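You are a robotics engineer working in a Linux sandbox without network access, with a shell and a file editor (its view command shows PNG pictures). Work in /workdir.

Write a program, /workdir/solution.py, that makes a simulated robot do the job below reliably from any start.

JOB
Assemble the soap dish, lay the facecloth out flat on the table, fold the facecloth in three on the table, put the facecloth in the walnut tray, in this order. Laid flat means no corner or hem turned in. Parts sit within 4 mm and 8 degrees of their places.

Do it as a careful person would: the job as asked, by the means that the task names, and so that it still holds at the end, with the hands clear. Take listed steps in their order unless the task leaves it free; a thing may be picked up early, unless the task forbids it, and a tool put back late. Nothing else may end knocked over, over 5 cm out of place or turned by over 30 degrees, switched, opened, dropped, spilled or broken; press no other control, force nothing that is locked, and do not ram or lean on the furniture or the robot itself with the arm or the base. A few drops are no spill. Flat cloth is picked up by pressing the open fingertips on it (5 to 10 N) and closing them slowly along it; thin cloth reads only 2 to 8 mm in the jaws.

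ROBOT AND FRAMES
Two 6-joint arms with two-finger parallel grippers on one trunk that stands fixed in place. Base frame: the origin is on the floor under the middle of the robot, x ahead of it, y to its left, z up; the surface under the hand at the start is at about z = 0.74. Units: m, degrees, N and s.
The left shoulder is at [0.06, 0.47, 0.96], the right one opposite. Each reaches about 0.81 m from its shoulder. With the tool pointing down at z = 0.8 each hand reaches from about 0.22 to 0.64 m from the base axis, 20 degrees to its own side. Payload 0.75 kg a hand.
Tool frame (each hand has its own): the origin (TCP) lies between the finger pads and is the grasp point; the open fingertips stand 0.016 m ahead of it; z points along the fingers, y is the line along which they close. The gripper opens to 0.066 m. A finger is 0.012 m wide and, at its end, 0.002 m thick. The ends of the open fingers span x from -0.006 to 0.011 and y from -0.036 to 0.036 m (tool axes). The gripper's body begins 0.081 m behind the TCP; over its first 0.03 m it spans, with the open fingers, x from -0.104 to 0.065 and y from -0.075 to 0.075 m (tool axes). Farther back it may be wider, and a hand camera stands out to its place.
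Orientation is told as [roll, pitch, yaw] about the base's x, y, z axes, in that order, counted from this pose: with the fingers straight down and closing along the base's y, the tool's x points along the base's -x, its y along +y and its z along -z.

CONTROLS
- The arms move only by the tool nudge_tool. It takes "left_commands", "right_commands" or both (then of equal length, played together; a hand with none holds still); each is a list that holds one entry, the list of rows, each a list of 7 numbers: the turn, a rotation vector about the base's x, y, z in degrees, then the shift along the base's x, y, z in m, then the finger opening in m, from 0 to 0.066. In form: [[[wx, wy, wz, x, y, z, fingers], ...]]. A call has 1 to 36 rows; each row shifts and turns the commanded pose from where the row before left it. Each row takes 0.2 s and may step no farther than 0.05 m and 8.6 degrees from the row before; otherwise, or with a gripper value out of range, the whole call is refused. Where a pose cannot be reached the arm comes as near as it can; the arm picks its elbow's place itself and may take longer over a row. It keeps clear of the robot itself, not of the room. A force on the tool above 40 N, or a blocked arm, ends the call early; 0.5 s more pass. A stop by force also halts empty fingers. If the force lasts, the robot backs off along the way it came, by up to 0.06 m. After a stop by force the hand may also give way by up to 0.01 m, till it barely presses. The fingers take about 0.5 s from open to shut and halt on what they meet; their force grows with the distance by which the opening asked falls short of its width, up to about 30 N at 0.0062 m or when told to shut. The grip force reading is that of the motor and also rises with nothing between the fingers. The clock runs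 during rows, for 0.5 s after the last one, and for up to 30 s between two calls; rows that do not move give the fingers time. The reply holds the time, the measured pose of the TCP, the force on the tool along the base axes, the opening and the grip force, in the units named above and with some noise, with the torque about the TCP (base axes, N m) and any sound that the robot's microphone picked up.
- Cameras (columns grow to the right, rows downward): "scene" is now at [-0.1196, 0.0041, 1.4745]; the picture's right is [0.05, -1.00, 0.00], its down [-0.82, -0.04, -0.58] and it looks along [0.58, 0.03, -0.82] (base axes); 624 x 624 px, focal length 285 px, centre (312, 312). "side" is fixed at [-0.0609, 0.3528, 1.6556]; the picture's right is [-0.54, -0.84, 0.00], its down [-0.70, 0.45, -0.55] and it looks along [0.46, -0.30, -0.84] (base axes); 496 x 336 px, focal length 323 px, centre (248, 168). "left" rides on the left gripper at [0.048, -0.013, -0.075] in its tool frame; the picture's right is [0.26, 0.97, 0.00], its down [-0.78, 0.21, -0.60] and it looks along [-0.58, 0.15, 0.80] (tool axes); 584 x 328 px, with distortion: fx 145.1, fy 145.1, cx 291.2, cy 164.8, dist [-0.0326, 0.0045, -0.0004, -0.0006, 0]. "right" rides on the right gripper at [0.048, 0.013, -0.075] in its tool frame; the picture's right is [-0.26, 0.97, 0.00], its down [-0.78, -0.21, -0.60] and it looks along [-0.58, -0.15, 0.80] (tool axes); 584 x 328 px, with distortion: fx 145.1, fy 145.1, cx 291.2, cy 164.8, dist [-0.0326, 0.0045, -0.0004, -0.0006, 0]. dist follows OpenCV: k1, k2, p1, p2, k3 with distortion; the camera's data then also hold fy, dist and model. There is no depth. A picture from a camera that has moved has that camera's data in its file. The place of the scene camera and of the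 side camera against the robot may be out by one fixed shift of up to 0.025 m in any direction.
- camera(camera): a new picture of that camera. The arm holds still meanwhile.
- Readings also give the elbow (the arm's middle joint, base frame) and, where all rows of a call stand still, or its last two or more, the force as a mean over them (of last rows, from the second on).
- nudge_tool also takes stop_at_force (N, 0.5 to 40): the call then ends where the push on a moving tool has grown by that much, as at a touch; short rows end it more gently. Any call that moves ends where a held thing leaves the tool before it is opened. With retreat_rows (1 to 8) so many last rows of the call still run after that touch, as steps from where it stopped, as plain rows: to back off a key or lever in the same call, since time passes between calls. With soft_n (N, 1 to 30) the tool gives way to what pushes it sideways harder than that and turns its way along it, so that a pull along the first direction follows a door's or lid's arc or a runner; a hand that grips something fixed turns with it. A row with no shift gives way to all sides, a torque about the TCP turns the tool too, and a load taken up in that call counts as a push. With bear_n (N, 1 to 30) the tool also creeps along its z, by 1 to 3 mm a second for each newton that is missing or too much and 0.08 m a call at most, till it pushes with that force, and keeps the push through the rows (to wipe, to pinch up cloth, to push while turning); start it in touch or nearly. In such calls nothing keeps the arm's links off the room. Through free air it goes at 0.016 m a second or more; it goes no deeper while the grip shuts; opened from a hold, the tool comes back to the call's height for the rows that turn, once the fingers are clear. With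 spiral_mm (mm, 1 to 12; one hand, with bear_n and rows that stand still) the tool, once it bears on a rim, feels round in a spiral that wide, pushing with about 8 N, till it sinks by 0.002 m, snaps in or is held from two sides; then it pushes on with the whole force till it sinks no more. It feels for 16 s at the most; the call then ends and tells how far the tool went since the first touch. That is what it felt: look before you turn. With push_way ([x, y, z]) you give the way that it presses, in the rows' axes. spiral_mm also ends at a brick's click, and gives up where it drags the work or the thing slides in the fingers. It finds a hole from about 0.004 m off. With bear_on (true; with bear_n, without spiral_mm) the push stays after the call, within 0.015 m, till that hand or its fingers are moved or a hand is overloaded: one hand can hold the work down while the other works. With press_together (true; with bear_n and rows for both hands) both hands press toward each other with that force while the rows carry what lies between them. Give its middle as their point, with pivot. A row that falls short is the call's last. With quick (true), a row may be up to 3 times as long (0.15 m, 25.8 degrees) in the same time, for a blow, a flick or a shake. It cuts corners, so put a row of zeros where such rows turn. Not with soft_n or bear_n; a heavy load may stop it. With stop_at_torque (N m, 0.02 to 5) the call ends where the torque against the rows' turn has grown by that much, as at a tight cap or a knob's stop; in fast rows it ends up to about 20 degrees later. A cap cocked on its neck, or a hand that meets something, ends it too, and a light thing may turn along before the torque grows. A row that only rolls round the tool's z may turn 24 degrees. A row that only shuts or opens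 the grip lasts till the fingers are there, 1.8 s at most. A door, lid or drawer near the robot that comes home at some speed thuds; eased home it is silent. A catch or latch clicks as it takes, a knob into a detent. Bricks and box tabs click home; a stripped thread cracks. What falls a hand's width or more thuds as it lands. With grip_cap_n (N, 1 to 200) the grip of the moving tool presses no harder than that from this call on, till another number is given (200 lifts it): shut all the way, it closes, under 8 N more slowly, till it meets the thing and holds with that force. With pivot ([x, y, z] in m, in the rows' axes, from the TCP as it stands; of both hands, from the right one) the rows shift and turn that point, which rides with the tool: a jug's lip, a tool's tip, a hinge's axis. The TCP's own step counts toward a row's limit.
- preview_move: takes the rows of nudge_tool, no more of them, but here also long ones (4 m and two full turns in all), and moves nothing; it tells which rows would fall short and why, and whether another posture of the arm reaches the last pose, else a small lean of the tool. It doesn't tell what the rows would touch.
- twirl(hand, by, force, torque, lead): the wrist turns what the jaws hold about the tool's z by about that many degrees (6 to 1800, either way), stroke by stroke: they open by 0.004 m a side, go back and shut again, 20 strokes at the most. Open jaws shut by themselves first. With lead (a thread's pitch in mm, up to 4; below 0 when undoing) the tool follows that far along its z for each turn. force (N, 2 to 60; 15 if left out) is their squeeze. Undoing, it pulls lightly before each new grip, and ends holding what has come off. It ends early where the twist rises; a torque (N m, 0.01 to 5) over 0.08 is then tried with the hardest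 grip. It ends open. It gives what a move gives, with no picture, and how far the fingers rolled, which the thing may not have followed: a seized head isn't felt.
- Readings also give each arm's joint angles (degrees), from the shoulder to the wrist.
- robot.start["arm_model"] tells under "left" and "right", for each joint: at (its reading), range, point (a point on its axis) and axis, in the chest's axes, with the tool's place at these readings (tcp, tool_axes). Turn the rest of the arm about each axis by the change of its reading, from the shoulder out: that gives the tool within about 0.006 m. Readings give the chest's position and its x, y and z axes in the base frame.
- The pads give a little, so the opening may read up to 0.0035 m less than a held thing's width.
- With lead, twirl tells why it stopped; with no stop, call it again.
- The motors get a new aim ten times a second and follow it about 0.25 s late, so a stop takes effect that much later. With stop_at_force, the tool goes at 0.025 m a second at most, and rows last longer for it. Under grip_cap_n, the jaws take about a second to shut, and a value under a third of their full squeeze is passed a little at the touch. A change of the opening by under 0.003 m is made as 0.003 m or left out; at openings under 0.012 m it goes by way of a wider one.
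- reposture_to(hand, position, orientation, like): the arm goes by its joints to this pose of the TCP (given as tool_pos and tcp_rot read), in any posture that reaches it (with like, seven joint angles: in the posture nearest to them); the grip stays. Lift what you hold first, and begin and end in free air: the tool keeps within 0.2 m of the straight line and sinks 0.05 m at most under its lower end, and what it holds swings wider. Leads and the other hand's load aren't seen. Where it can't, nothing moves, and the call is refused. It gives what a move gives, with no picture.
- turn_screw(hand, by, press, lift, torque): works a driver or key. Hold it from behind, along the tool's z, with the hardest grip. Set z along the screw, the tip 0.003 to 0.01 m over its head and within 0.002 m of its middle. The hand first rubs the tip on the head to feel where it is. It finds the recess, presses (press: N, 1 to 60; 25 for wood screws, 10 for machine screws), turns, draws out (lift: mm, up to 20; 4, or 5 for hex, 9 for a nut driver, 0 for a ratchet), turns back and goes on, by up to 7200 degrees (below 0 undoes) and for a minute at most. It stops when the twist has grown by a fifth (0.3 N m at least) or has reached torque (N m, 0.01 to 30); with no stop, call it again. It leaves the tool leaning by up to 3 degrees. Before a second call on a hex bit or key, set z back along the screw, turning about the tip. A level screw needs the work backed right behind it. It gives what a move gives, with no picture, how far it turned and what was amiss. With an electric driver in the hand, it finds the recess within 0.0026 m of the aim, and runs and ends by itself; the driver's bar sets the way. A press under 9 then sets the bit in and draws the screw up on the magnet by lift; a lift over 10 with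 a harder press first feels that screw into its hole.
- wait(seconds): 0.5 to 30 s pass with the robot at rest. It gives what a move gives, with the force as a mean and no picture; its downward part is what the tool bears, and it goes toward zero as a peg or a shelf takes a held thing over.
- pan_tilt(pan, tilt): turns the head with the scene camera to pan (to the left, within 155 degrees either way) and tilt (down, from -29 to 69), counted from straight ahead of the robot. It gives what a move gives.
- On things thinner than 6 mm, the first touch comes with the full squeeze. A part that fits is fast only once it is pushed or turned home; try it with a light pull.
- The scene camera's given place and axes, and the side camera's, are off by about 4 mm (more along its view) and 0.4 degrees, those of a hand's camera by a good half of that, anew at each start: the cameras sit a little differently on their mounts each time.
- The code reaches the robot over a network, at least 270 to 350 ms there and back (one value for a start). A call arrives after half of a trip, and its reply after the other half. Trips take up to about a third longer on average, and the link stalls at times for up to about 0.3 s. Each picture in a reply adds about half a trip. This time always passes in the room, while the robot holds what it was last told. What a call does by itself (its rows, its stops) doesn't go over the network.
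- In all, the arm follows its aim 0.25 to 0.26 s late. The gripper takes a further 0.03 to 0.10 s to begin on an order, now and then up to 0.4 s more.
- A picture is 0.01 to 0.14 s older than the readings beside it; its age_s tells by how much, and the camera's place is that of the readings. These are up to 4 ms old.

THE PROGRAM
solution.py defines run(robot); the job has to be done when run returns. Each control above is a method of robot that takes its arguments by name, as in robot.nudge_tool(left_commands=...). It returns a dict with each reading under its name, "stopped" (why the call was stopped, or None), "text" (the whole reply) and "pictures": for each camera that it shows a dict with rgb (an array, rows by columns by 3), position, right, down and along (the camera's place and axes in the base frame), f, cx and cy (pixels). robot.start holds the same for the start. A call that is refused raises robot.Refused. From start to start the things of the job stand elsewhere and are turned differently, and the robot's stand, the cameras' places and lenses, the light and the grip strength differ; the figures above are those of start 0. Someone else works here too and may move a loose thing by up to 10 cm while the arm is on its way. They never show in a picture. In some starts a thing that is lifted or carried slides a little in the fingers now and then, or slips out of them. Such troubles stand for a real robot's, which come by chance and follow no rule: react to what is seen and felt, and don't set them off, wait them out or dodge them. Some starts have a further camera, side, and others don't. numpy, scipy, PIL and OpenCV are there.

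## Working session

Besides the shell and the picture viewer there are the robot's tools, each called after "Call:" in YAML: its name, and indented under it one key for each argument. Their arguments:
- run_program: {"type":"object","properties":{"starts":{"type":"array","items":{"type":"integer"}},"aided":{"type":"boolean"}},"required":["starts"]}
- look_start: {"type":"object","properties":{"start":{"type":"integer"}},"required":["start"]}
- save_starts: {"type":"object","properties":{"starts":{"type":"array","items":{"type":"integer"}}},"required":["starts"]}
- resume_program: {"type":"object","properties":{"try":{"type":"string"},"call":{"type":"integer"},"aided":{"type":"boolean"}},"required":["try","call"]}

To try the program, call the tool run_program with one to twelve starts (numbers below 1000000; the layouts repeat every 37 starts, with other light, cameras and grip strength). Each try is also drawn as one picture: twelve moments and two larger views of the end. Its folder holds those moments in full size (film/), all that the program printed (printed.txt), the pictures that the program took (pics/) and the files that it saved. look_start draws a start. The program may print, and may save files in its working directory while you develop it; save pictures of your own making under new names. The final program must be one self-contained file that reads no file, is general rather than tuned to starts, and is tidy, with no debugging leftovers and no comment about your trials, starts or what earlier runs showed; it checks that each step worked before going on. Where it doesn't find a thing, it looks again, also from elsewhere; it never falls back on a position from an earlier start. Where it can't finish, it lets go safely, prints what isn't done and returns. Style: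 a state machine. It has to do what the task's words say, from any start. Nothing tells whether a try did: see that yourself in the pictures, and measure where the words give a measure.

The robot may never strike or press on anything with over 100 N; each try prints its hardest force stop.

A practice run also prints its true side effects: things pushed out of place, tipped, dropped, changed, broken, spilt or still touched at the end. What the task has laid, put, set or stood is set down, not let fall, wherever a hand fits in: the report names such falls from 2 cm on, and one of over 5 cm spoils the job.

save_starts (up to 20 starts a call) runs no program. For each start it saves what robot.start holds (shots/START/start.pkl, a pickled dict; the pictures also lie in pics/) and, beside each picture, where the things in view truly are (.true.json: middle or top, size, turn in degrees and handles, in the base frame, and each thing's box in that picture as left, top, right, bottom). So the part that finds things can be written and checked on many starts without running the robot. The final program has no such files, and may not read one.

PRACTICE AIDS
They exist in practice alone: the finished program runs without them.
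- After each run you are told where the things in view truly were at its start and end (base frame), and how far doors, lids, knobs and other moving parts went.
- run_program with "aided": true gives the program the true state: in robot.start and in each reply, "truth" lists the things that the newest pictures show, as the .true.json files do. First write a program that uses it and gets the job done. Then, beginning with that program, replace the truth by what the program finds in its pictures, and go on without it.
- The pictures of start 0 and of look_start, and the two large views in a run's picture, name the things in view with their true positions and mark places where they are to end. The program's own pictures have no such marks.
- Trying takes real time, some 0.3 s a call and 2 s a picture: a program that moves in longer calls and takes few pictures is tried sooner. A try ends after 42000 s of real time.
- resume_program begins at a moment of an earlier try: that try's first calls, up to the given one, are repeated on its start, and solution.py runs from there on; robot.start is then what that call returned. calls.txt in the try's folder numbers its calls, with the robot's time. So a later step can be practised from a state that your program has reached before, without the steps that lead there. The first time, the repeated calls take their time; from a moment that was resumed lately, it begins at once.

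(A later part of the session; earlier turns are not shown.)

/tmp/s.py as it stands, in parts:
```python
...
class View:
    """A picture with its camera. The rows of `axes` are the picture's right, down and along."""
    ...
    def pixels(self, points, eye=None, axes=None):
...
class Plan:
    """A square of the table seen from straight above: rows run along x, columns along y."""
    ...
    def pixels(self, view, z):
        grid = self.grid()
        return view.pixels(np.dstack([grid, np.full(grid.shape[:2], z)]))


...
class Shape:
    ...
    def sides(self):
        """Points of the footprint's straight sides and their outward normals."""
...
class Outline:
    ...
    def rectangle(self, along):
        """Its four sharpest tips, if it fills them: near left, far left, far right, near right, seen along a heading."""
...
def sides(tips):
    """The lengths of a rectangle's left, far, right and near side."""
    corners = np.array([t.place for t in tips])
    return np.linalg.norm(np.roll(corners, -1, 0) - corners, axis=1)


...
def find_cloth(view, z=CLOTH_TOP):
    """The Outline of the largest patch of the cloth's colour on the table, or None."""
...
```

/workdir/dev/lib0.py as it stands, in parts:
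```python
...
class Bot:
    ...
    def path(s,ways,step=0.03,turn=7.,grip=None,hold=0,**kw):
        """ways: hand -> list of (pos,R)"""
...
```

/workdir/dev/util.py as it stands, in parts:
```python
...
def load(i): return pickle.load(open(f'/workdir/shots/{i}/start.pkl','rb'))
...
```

Call:
run_program:
  starts: [236,237,238,239,240,241,242,243,244,245,246,247]

```text
start 236: the program ran to its end; ended at 377 s after 160 calls; force stops 0; side effects: none; picture: runs/060_start236/film.png
truly, at the start (base frame, m): china soap dish middle [0.291, 0.114, 0.755], turned -5.0 degrees; bamboo soap rack middle [0.3, 0.214, 0.756], turned -5.0 degrees; pink rose soap middle [0.326, 0.307, 0.758], turned 7.0 degrees; facecloth middle [0.533, 0.204, 0.757], its own corners [[0.655, 0.192, 0.743], [0.536, 0.243, 0.743], [0.547, 0.284, 0.759], [0.506, 0.071, 0.743]], 34% lying open; table top [0.588, -0.229, 0.74], turned 90.0 degrees; walnut tray top [0.42, -0.433, 0.746], turned 96.0 degrees; grey soap tray middle [0.299, 0.202, 0.746], turned -95.0 degrees; walnut tray middle [0.42, -0.433, 0.753], turned -84.0 degrees
truly, at the end (base frame, m): china soap dish middle [0.291, 0.111, 0.755], turned -4.0 degrees; bamboo soap rack middle [0.29, 0.112, 0.762], turned -4.0 degrees; pink rose soap middle [0.289, 0.111, 0.785], turned -5.0 degrees; facecloth middle [0.42, -0.435, 0.756], its own corners [[0.549, -0.368, 0.758], [0.277, -0.417, 0.757], [0.286, -0.507, 0.765], [0.557, -0.466, 0.773]], 35% lying open; table top [0.588, -0.229, 0.74], turned 90.0 degrees; walnut tray top [0.42, -0.433, 0.746], turned 96.0 degrees; walnut tray middle [0.42, -0.433, 0.753], turned -84.0 degrees
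The job is done.

start 237: the program ran to its end; ended at 437 s after 175 calls; force stops 0; side effects: none; picture: runs/060_start237/film.png
truly, at the start (base frame, m): china soap dish middle [0.313, 0.167, 0.755], turned -3.0 degrees; bamboo soap rack middle [0.318, 0.267, 0.756], turned -3.0 degrees; pink rose soap middle [0.292, 0.364, 0.758], turned -3.0 degrees; facecloth middle [0.504, 0.31, 0.758], its own corners [[0.614, 0.284, 0.746], [0.521, 0.359, 0.743], [0.519, 0.373, 0.759], [0.408, 0.185, 0.744]], 35% lying open; table top [0.588, -0.178, 0.74], turned 90.0 degrees; walnut tray top [0.407, -0.371, 0.746], turned 75.0 degrees; grey soap tray middle [0.318, 0.255, 0.746], turned -93.0 degrees; walnut tray middle [0.407, -0.371, 0.753], turned -105.0 degrees
truly, at the end (base frame, m): china soap dish middle [0.313, 0.164, 0.755], turned -2.0 degrees; bamboo soap rack middle [0.313, 0.163, 0.762], turned -3.0 degrees; pink rose soap middle [0.312, 0.163, 0.785], turned -2.0 degrees; facecloth middle [0.414, -0.366, 0.756], its own corners [[0.518, -0.47, 0.766], [0.261, -0.381, 0.759], [0.292, -0.285, 0.758], [0.549, -0.38, 0.771]], 37% lying open; table top [0.588, -0.178, 0.74], turned 90.0 degrees; walnut tray top [0.407, -0.371, 0.746], turned 75.0 degrees
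The job is done.

start 238: the program ran to its end; ended at 360 s after 149 calls; force stops 0; side effects: none; picture: runs/060_start238/film.png
truly, at the start (base frame, m): china soap dish middle [0.303, 0.21, 0.755], turned -2.0 degrees; bamboo soap rack middle [0.305, 0.31, 0.756], turned -2.0 degrees; pink rose soap middle [0.308, 0.398, 0.758], turned -2.0 degrees; facecloth middle [0.531, 0.329, 0.757], its own corners [[0.639, 0.297, 0.743], [0.552, 0.369, 0.743], [0.558, 0.416, 0.757], [0.437, 0.221, 0.743]], 34% lying open; table top [0.588, -0.129, 0.74], turned 90.0 degrees; walnut tray top [0.415, -0.364, 0.746], turned 97.0 degrees; grey soap tray middle [0.305, 0.298, 0.746], turned -92.0 degrees; walnut tray middle [0.415, -0.364, 0.753], turned -83.0 degrees
truly, at the end (base frame, m): china soap dish middle [0.303, 0.207, 0.755], turned -2.0 degrees; bamboo soap rack middle [0.303, 0.207, 0.762], turned -2.0 degrees; pink rose soap middle [0.303, 0.209, 0.785], turned 0.0 degrees; facecloth middle [0.417, -0.356, 0.757], its own corners [[0.549, -0.41, 0.759], [0.278, -0.408, 0.776], [0.27, -0.336, 0.755], [0.542, -0.332, 0.771]], 34% lying open; table top [0.588, -0.129, 0.74], turned 90.0 degrees; walnut tray top [0.415, -0.364, 0.746], turned 97.0 degrees
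The job is done.

start 239: the program ran to its end; ended at 534 s after 219 calls; force stops 0; side effects: none; picture: runs/060_start239/film.png
truly, at the start (base frame, m): china soap dish middle [0.282, 0.174, 0.755], turned -7.0 degrees; bamboo soap rack middle [0.295, 0.274, 0.756], turned -7.0 degrees; pink rose soap middle [0.306, 0.361, 0.758], turned -7.0 degrees; facecloth middle [0.503, 0.297, 0.757], its own corners [[0.624, 0.281, 0.745], [0.519, 0.34, 0.743], [0.442, 0.433, 0.76], [0.407, 0.173, 0.744]], 40% lying open; table top [0.588, -0.178, 0.74], turned 90.0 degrees; walnut tray top [0.409, -0.395, 0.746], turned 69.0 degrees; grey soap tray middle [0.293, 0.262, 0.746], turned -97.0 degrees
truly, at the end (base frame, m): china soap dish middle [0.282, 0.171, 0.755], turned -7.0 degrees; bamboo soap rack middle [0.282, 0.17, 0.762], turned -6.0 degrees; pink rose soap middle [0.284, 0.169, 0.785], turned -7.0 degrees; facecloth middle [0.418, -0.39, 0.756], its own corners [[0.518, -0.49, 0.766], [0.268, -0.376, 0.767], [0.302, -0.301, 0.757], [0.551, -0.413, 0.772]], 35% lying open; table top [0.588, -0.178, 0.74], turned 90.0 degrees; walnut tray top [0.409, -0.395, 0.746], turned 69.0 degrees
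The job is done.

start 240: the program ran to its end; ended at 343 s after 153 calls; force stops 0; side effects: none; picture: runs/060_start240/film.png
truly, at the start (base frame, m): china soap dish middle [0.264, 0.059, 0.755], turned 7.0 degrees; bamboo soap rack middle [0.251, 0.159, 0.756], turned 7.0 degrees; pink rose soap middle [0.24, 0.246, 0.758], turned 7.0 degrees; facecloth middle [0.493, 0.168, 0.757], its own corners [[0.607, 0.158, 0.744], [0.498, 0.213, 0.743], [0.438, 0.293, 0.772], [0.414, 0.03, 0.743]], 38% lying open; table top [0.538, -0.278, 0.74], turned 90.0 degrees; walnut tray top [0.396, -0.516, 0.746], turned 92.0 degrees; grey soap tray middle [0.253, 0.147, 0.746], turned -83.0 degrees; walnut tray middle [0.396, -0.516, 0.753], turned -88.0 degrees
truly, at the end (base frame, m): china soap dish middle [0.265, 0.057, 0.755], turned 7.0 degrees; bamboo soap rack middle [0.266, 0.057, 0.762], turned 7.0 degrees; pink rose soap middle [0.265, 0.056, 0.785], turned 7.0 degrees; facecloth middle [0.399, -0.515, 0.756], its own corners [[0.531, -0.562, 0.773], [0.256, -0.562, 0.769], [0.26, -0.478, 0.758], [0.531, -0.467, 0.762]], 34% lying open; table top [0.538, -0.278, 0.74], turned 90.0 degrees; walnut tray top [0.396, -0.516, 0.746], turned 92.0 degrees; walnut tray middle [0.396, -0.516, 0.753], turned -88.0 degrees
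The job is done.

start 241: the program ran to its end; ended at 340 s after 149 calls; force stops 0; side effects: none; picture: runs/060_start241/film.png
truly, at the start (base frame, m): china soap dish middle [0.298, 0.241, 0.755], turned -3.0 degrees; bamboo soap rack middle [0.304, 0.341, 0.756], turned -3.0 degrees; pink rose soap middle [0.309, 0.429, 0.758], turned -3.0 degrees; facecloth middle [0.555, 0.246, 0.758], its own corners [[0.702, 0.224, 0.743], [0.556, 0.296, 0.743], [0.567, 0.338, 0.766], [0.529, 0.116, 0.743]], 34% lying open; table top [0.588, -0.129, 0.74], turned 90.0 degrees; walnut tray top [0.419, -0.367, 0.746], turned 78.0 degrees; grey soap tray middle [0.303, 0.329, 0.746], turned -93.0 degrees; walnut tray middle [0.419, -0.367, 0.753], turned -102.0 degrees
truly, at the end (base frame, m): china soap dish middle [0.298, 0.238, 0.755], turned -3.0 degrees; bamboo soap rack middle [0.298, 0.238, 0.762], turned -3.0 degrees; pink rose soap middle [0.298, 0.239, 0.785], turned -3.0 degrees; facecloth middle [0.422, -0.368, 0.755], its own corners [[0.55, -0.426, 0.769], [0.279, -0.386, 0.773], [0.291, -0.306, 0.754], [0.561, -0.351, 0.769]], 35% lying open; table top [0.588, -0.129, 0.74], turned 90.0 degrees; walnut tray top [0.419, -0.367, 0.746], turned 78.0 degrees
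The job is done.

start 242: the program ran to its end; ended at 429 s after 175 calls; force stops 0; side effects: none; picture: runs/060_start242/film.png
truly, at the start (base frame, m): china soap dish middle [0.274, 0.133, 0.755], turned -1.0 degrees; bamboo soap rack middle [0.275, 0.233, 0.756], turned -1.0 degrees; pink rose soap middle [0.276, 0.321, 0.758], turned -1.0 degrees; facecloth middle [0.549, 0.226, 0.758], its own corners [[0.661, 0.229, 0.744], [0.552, 0.273, 0.743], [0.555, 0.283, 0.759], [0.475, 0.085, 0.744]], 35% lying open; table top [0.588, -0.229, 0.74], turned 90.0 degrees; walnut tray top [0.391, -0.42, 0.746], turned 97.0 degrees; grey soap tray middle [0.275, 0.221, 0.746], turned -91.0 degrees; walnut tray middle [0.391, -0.42, 0.753], turned -83.0 degrees
truly, at the end (base frame, m): china soap dish middle [0.274, 0.132, 0.755], turned -1.0 degrees; bamboo soap rack middle [0.273, 0.131, 0.762], turned -1.0 degrees; pink rose soap middle [0.273, 0.13, 0.785], turned -1.0 degrees; facecloth middle [0.386, -0.416, 0.758], its own corners [[0.52, -0.471, 0.761], [0.25, -0.474, 0.773], [0.247, -0.389, 0.77], [0.522, -0.376, 0.772]], 35% lying open; table top [0.588, -0.229, 0.74], turned 90.0 degrees; walnut tray top [0.391, -0.42, 0.746], turned 97.0 degrees; walnut tray middle [0.391, -0.42, 0.753], turned -83.0 degrees
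The job is done.

start 243: the program ran to its end; ended at 360 s after 149 calls; force stops 0; side effects: none; picture: runs/060_start243/film.png
truly, at the start (base frame, m): china soap dish middle [0.318, 0.23, 0.755], turned 7.0 degrees; bamboo soap rack middle [0.305, 0.329, 0.756], turned 7.0 degrees; pink rose soap middle [0.294, 0.416, 0.758], turned 7.0 degrees; facecloth middle [0.537, 0.339, 0.758], its own corners [[0.647, 0.307, 0.743], [0.551, 0.386, 0.743], [0.548, 0.393, 0.759], [0.455, 0.212, 0.743]], 35% lying open; table top [0.588, -0.129, 0.74], turned 90.0 degrees; walnut tray top [0.409, -0.352, 0.746], turned 88.0 degrees; grey soap tray middle [0.307, 0.317, 0.746], turned -83.0 degrees; walnut tray middle [0.409, -0.352, 0.753], turned -92.0 degrees
truly, at the end (base frame, m): china soap dish middle [0.318, 0.227, 0.755], turned 7.0 degrees; bamboo soap rack middle [0.318, 0.227, 0.762], turned 8.0 degrees; pink rose soap middle [0.318, 0.227, 0.785], turned 7.0 degrees; facecloth middle [0.412, -0.342, 0.755], its own corners [[0.544, -0.399, 0.771], [0.269, -0.389, 0.761], [0.275, -0.29, 0.757], [0.544, -0.313, 0.765]], 35% lying open; table top [0.588, -0.129, 0.74], turned 90.0 degrees; walnut tray top [0.409, -0.352, 0.746], turned 88.0 degrees
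The job is done.

start 244: the program ran to its end; ended at 382 s after 162 calls; force stops 0; side effects: none; picture: runs/060_start244/film.png
truly, at the start (base frame, m): china soap dish middle [0.275, 0.233, 0.755], turned -6.0 degrees; bamboo soap rack middle [0.285, 0.332, 0.756], turned -6.0 degrees; pink rose soap middle [0.293, 0.42, 0.758], turned -6.0 degrees; facecloth middle [0.518, 0.365, 0.757], its own corners [[0.634, 0.348, 0.745], [0.531, 0.409, 0.743], [0.54, 0.443, 0.76], [0.444, 0.239, 0.744]], 34% lying open; table top [0.588, -0.128, 0.74], turned 90.0 degrees; walnut tray top [0.442, -0.384, 0.746], turned 72.0 degrees; grey soap tray middle [0.284, 0.32, 0.746], turned -96.0 degrees; walnut tray middle [0.442, -0.384, 0.753], turned -108.0 degrees
truly, at the end (base frame, m): china soap dish middle [0.275, 0.229, 0.755], turned -5.0 degrees; bamboo soap rack middle [0.276, 0.23, 0.762], turned -6.0 degrees; pink rose soap middle [0.276, 0.228, 0.785], turned -5.0 degrees; facecloth middle [0.441, -0.38, 0.756], its own corners [[0.548, -0.478, 0.772], [0.297, -0.374, 0.773], [0.328, -0.293, 0.763], [0.585, -0.392, 0.754]], 34% lying open; table top [0.588, -0.128, 0.74], turned 90.0 degrees; walnut tray top [0.442, -0.384, 0.746], turned 72.0 degrees
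The job is done.

start 245: the program ran to its end; ended at 445 s after 198 calls; force stops 0; side effects: none; picture: runs/060_start245/film.png
truly, at the start (base frame, m): china soap dish middle [0.313, 0.199, 0.755], turned -3.0 degrees; bamboo soap rack middle [0.318, 0.299, 0.756], turned -3.0 degrees; pink rose soap middle [0.323, 0.387, 0.758], turned -3.0 degrees; facecloth middle [0.524, 0.362, 0.757], its own corners [[0.634, 0.328, 0.747], [0.544, 0.402, 0.743], [0.51, 0.496, 0.769], [0.421, 0.248, 0.744]], 37% lying open; table top [0.588, -0.128, 0.74], turned 90.0 degrees; walnut tray top [0.403, -0.355, 0.746], turned 67.0 degrees; grey soap tray middle [0.318, 0.287, 0.746], turned -93.0 degrees; walnut tray middle [0.403, -0.355, 0.753], turned -113.0 degrees
truly, at the end (base frame, m): china soap dish middle [0.313, 0.197, 0.755], turned -3.0 degrees; bamboo soap rack middle [0.314, 0.198, 0.762], turned -2.0 degrees; pink rose soap middle [0.314, 0.197, 0.785], turned -2.0 degrees; facecloth middle [0.408, -0.359, 0.755], its own corners [[0.55, -0.361, 0.761], [0.286, -0.28, 0.761], [0.26, -0.356, 0.763], [0.518, -0.448, 0.767]], 35% lying open; table top [0.588, -0.128, 0.74], turned 90.0 degrees; walnut tray top [0.403, -0.355, 0.746], turned 67.0 degrees
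The job is done.

start 246: the program ran to its end; ended at 342 s after 152 calls; force stops 0; side effects: none; picture: runs/060_start246/film.png
truly, at the start (base frame, m): china soap dish middle [0.283, 0.199, 0.755], turned -3.0 degrees; bamboo soap rack middle [0.289, 0.299, 0.756], turned -3.0 degrees; pink rose soap middle [0.294, 0.387, 0.758], turned -3.0 degrees; facecloth middle [0.562, 0.26, 0.757], its own corners [[0.681, 0.263, 0.745], [0.567, 0.303, 0.742], [0.571, 0.33, 0.762], [0.496, 0.126, 0.744]], 35% lying open; table top [0.588, -0.178, 0.74], turned 90.0 degrees; walnut tray top [0.431, -0.372, 0.746], turned 102.0 degrees; grey soap tray middle [0.288, 0.287, 0.746], turned -93.0 degrees; walnut tray middle [0.431, -0.372, 0.753], turned -78.0 degrees
truly, at the end (base frame, m): china soap dish middle [0.283, 0.197, 0.755], turned -3.0 degrees; bamboo soap rack middle [0.284, 0.197, 0.762], turned -3.0 degrees; pink rose soap middle [0.283, 0.196, 0.785], turned -3.0 degrees; facecloth middle [0.442, -0.369, 0.755], its own corners [[0.578, -0.386, 0.769], [0.308, -0.431, 0.771], [0.299, -0.354, 0.756], [0.56, -0.298, 0.762]], 35% lying open; table top [0.588, -0.178, 0.74], turned 90.0 degrees; walnut tray top [0.431, -0.372, 0.746], turned 102.0 degrees
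The job is done.

start 247: the program ran to its end; ended at 370 s after 160 calls; force stops 0; side effects: none; picture: runs/060_start247/film.png
truly, at the start (base frame, m): china soap dish middle [0.281, 0.136, 0.755], turned -3.0 degrees; bamboo soap rack middle [0.287, 0.236, 0.756], turned -3.0 degrees; pink rose soap middle [0.292, 0.324, 0.758], turned -3.0 degrees; facecloth middle [0.561, 0.236, 0.757], its own corners [[0.68, 0.199, 0.743], [0.582, 0.28, 0.743], [0.578, 0.325, 0.755], [0.496, 0.116, 0.743]], 34% lying open; table top [0.588, -0.229, 0.74], turned 90.0 degrees; walnut tray top [0.434, -0.423, 0.746], turned 95.0 degrees; grey soap tray middle [0.286, 0.224, 0.746], turned -93.0 degrees
truly, at the end (base frame, m): china soap dish middle [0.28, 0.133, 0.755], turned -3.0 degrees; bamboo soap rack middle [0.279, 0.134, 0.762], turned -3.0 degrees; pink rose soap middle [0.281, 0.134, 0.785], turned -3.0 degrees; facecloth middle [0.442, -0.421, 0.755], its own corners [[0.576, -0.462, 0.771], [0.3, -0.483, 0.759], [0.304, -0.383, 0.755], [0.581, -0.375, 0.758]], 36% lying open; table top [0.588, -0.229, 0.74], turned 90.0 degrees; walnut tray top [0.434, -0.423, 0.746], turned 95.0 degrees; walnut tray middle [0.434, -0.423, 0.753], turned -85.0 degrees
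The job is done.
```

```bash
cd /workdir; ls runs/060_start236/pics | grep png | tr '\n' ' '; echo; cat dev/sheet.py; cat dev/replay.py; cat runs/060_start236/pics/*_scene.json | head -30
```

```text
000_left.png 000_right.png 000_scene.png 000_side.png 002_scene.png 005_left.png 006_right.png 008_left.png 009_right.png 012_left.png 015_right.png 018_scene.png 022_left.png 025_left.png 029_left.png 037_left.png 040_left.png 044_left.png 047_left.png 051_left.png 055_left.png 061_left.png 065_left.png 068_left.png 076_left.png 079_left.png 083_left.png 087_left.png 090_left.png 096_left.png 100_scene.png 102_left.png 114_scene.png 116_right.png 127_scene.png 129_left.png 130_right.png 142_scene.png 144_left.png 145_right.png 157_scene.png 159_left.png 160_right.png 172_scene.png 174_right.png 182_scene.png 187_scene.png 190_left.png 
import sys,glob,pickle,cv2,numpy as np
sys.path.insert(0,'/workdir/dev'); from util import project
run=sys.argv[1]; pat=sys.argv[2] if len(sys.argv)>2 else '*'
cols=int(sys.argv[3]) if len(sys.argv)>3 else 4
if run=='last': run=sorted(glob.glob('/workdir/runs/*'))[-1].split('/')[-1][:3]
ds=[d for r in run.split(",") for d in sorted(glob.glob(f"/workdir/runs/{r}" + ("" if "_" in r else "*")))]
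fs=[f for d in ds for f in sorted({f for q in pat.split(',') for f in glob.glob(f'{d}/p{q}.pkl')})]
W=1500//cols if cols>2 else 600; H=int(W*0.7)
ims=[]
for f in fs:
    p=pickle.load(open(f,'rb')); im=p['rgb']
    if p['cam']=='scene':
        c=p['truth'].get('facecloth'); u,v=project(p,c['centre'] if c else [0.47,0.0,0.82]).astype(int); k=p['f']/285; w=int(110*k); h=int(77*k); u=np.clip(u,w,624-w); v=np.clip(v,h,624-h)
        im=im[v-h:v+h,u-w:u+w]
    elif p['cam']!='side': im=im[:,58:526]
    im=cv2.resize(im,(W,H),interpolation=cv2.INTER_CUBIC)
    cv2.putText(im,f.split('/')[-2].split('start')[-1]+' '+f.split('/')[-1][1:-4],(5,15),0,0.45,(255,255,0),1); ims.append(im)
while len(ims)%cols: ims.append(np.zeros_like(ims[0]))
cv2.imwrite('/workdir/view/s.png',np.vstack([np.hstack(ims[i:i+cols]) for i in range(0,len(ims),cols)])[:,:,::-1])
print(ds,len(fs))
import sys,glob,json; sys.path.insert(0,'/workdir/dev')
from exp import *
def pic(f):
    p=json.load(open(f[:-4]+'.json')); p['rgb']=cv2.imread(f)[:,:,::-1].copy(); p['cam']=f[:-4].split('_')[-1]; return p
def station(run,cls=None):
    """job calibrated on the survey pictures of an unaided run"""
    cls=cls or Job
    fs=sorted(glob.glob('/workdir/runs/%s/pics/*.png'%run)); ps=[pic(f) for f in fs]
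    given=pickle.load(open(sorted(glob.glob('/workdir/runs/033_start7/p02*.pkl'))[0],'rb'))['given']
    class R: start=load(0); Refused=Exception
    s=cls.__new__(cls); init=Eyes.__init__; Eyes.__init__=lambda e,arms:setattr(e,'arms',arms); s.__init__(R); Eyes.__init__=init
    first=[p for f,p in zip(fs,ps) if not f.split('/')[-1].startswith('000')]
    v=View(first[0]); s.eyes.given_mounts=given; s.eyes.mounts=dict(given,scene=(v.eye,v.axes))
    k=[i for i,p in enumerate(first) if p['cam']=='scene'][1]
    views=[s.eyes.view(p['cam'],p) for p in first[:k]]
    for v in views: s.find_things(v)
    s.things,met=s.eyes.calibrate(views,s.things)
    return s,dict(zip([f.split('/')[-1][:-4] for f in fs],ps))
{"position": [-0.1161, -0.0094, 1.4789], "right": [-0.1036, -0.9946, 0.0], "down": [-0.7833, 0.0816, -0.6163], "along": [0.6129, -0.0638, -0.7875], "f": 272.7, "cx": 312.0, "cy": 312.0, "age_s": 0.044}{"position": [-0.1161, -0.0094, 1.4789], "right": [-0.1036, -0.9946, 0.0], "down": [-0.7833, 0.0816, -0.6163], "along": [0.6129, -0.0638, -0.7875], "f": 272.7, "cx": 312.0, "cy": 312.0, "age_s": 0.042}{"position": [-0.1161, -0.0094, 1.4789], "right": [-0.1036, -0.9946, 0.0], "down": [-0.7833, 0.0816, -0.6163], "along": [0.6129, -0.0638, -0.7875], "f": 272.7, "cx": 312.0, "cy": 312.0, "age_s": 0.033}{"position": [-0.1161, -0.0094, 1.4789], "right": [-0.1036, -0.9946, 0.0], "down": [-0.7833, 0.0816, -0.6163], "along": [0.6129, -0.0638, -0.7875], "f": 272.7, "cx": 312.0, "cy": 312.0, "age_s": 0.027}{"position": [-0.1161, -0.0094, 1.4789], "right": [-0.1036, -0.9946, 0.0], "down": [-0.7833, 0.0816, -0.6163], "along": [0.6129, -0.0638, -0.7875], "f": 272.7, "cx": 312.0, "cy": 312.0, "age_s": 0.034}{"position": [-0.1161, -0.0094, 1.4789], "right": [-0.1036, -0.9946, 0.0], "down":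 [-0.7833, 0.0816, -0.6163], "along": [0.6129, -0.0638, -0.7875], "f": 272.7, "cx": 312.0, "cy": 312.0, "age_s": 0.025}{"position": [-0.1161, -0.0094, 1.4789], "right": [-0.1036, -0.9946, 0.0], "down": [-0.7833, 0.0816, -0.6163], "along": [0.6129, -0.0638, -0.7875], "f": 272.7, "cx": 312.0, "cy": 312.0, "age_s": 0.025}{"position": [-0.1161, -0.0094, 1.4789], "right": [-0.1036, -0.9946, 0.0], "down": [-0.7833, 0.0816, -0.6163], "along": [0.6129, -0.0638, -0.7875], "f": 272.7, "cx": 312.0, "cy": 312.0, "age_s": 0.033}{"position": [-0.1161, -0.0094, 1.4789], "right": [-0.1036, -0.9946, 0.0], "down": [-0.7833, 0.0816, -0.6163], "along": [0.6129, -0.0638, -0.7875], "f": 272.7, "cx": 312.0, "cy": 312.0, "age_s": 0.026}{"position": [-0.1161, -0.0094, 1.4789], "right": [-0.1036, -0.9946, 0.0], "down": [-0.7833, 0.0816, -0.6163], "along": [0.6129, -0.0638, -0.7875], "f": 272.7, "cx": 312.0, "cy": 312.0, "age_s": 0.044}{"position": [-0.1161, -0.0094, 1.4789], "right": [-0.1036, -0.9946, 0.0], "down": [-0.7833, 0.0816, -0.6163], "along": [0.6129, -0.0638, -0.7875], "f": 272.7, "cx": 312.0, "cy": 312.0, "age_s": 0.023}
```

```bash
cd /workdir; cat > dev/t_final.py <<'EOF'
"""rows: runs; columns: the last five scene pictures seen from straight above (flat, one fold, two folds, [carried], in tray)"""
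import sys,glob,json,cv2,numpy as np
sys.path.insert(0,'/workdir/dev')
import importlib.util
sp=importlib.util.spec_from_file_location('S','/tmp/s.py'); S=importlib.util.module_from_spec(sp); sp.loader.exec_module(S)
def pic(f):
    p=json.load(open(f[:-4]+'.json')); p['rgb']=cv2.imread(f)[:,:,::-1].copy(); return p
ds=[d for r in sys.argv[1].split(',') for d in sorted(glob.glob('/workdir/runs/%s*'%r))]
lo,hi=(int(sys.argv[2]),int(sys.argv[3])) if len(sys.argv)>3 else (0,6)
cols=[]
for d in ds[lo:hi]:
    fs=sorted(glob.glob(d+'/pics/*_scene.png'))
    col=[]
    for f in [fs[-5],fs[-4],fs[-3],fs[-1]]:
        v=S.View(pic(f)); o=S.find_cloth(v)
        c=o.points.mean(0); plan=S.Plan(c,0.21,0.0016)
        im=cv2.remap(v.rgb,*np.moveaxis(np.float32(plan.pixels(v,0.745)),-1,0),cv2.INTER_CUBIC)[::-1,::-1]
        im=np.uint8(np.clip(im*1.15,0,255)).copy()
        r=o.rectangle(0)
        t=d.split('start')[-1]+' '+f.split('/')[-1][:3]+' %d%%'%(100*o.area/(.32*.28))
        cv2.putText(im,t,(3,12),0,0.42,(255,0,0),1)
        if r: cv2.putText(im,' '.join('%d'%(1000*s) for s in S.sides(r)),(3,258),0,0.42,(255,0,0),1)
        col.append(im)
    cols.append(np.vstack(col))
cv2.imwrite('/workdir/view/s.png',np.hstack(cols)[:,:,::-1])
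EOF
cp solution.py /tmp/s.py; python3 dev/t_final.py 060 0 6; cp view/s.png view/f1.png; python3 dev/t_final.py 060 6 12; cp view/s.png view/f2.png
```

```text
(no output)
```

View /workdir/view/f1.png

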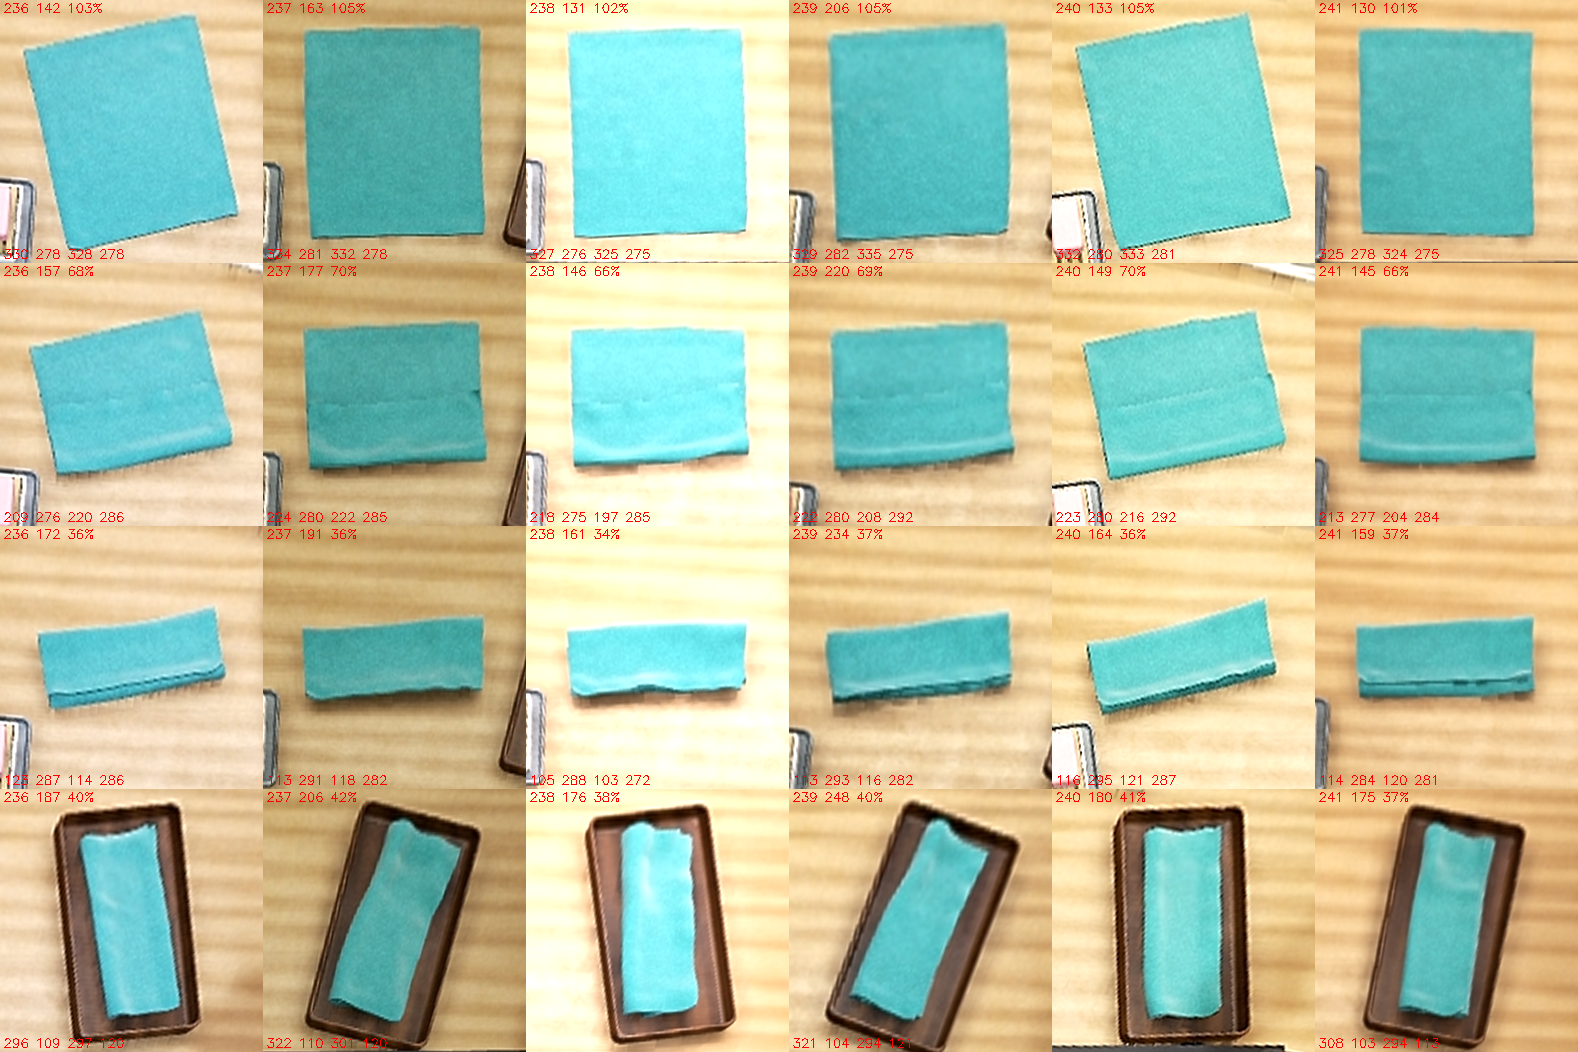

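View /workdir/view/f2.png

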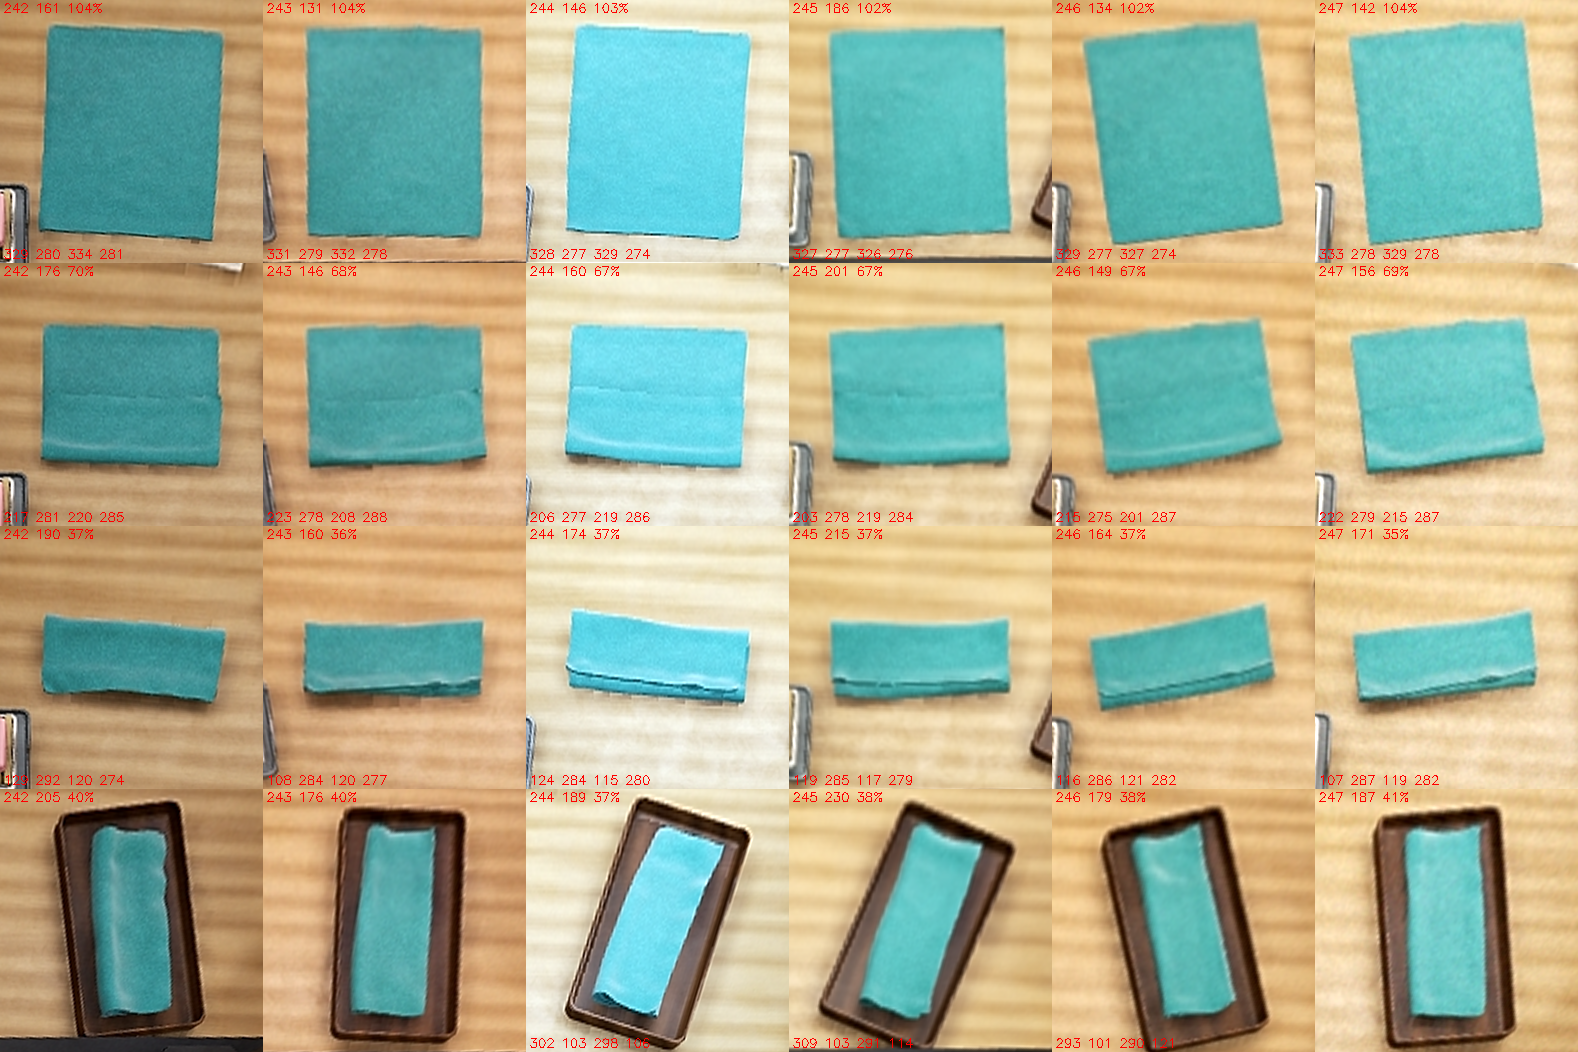

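```bash
cd /workdir; python3 - <<'EOF'
import cv2,glob,numpy as np
ims=[]
for s,k in ((245,201),(239,220)):
    fs=sorted(glob.glob(f'runs/060_start{s}/pics/*.png'))
    sel=[f for f in fs if k<int(f.split('/')[-1][:3])<k+6]
    print(sel)
    ims.append(np.hstack([cv2.resize(cv2.imread(f)[40:300,130:450],None,fx=2.3,fy=2.3,interpolation=cv2.INTER_CUBIC) for f in sel]))
cv2.imwrite('view/s.png',np.vstack(ims))
EOF
```

```text
['runs/060_start245/pics/203_left.png', 'runs/060_start245/pics/204_right.png']
['runs/060_start239/pics/222_left.png', 'runs/060_start239/pics/223_right.png']
```

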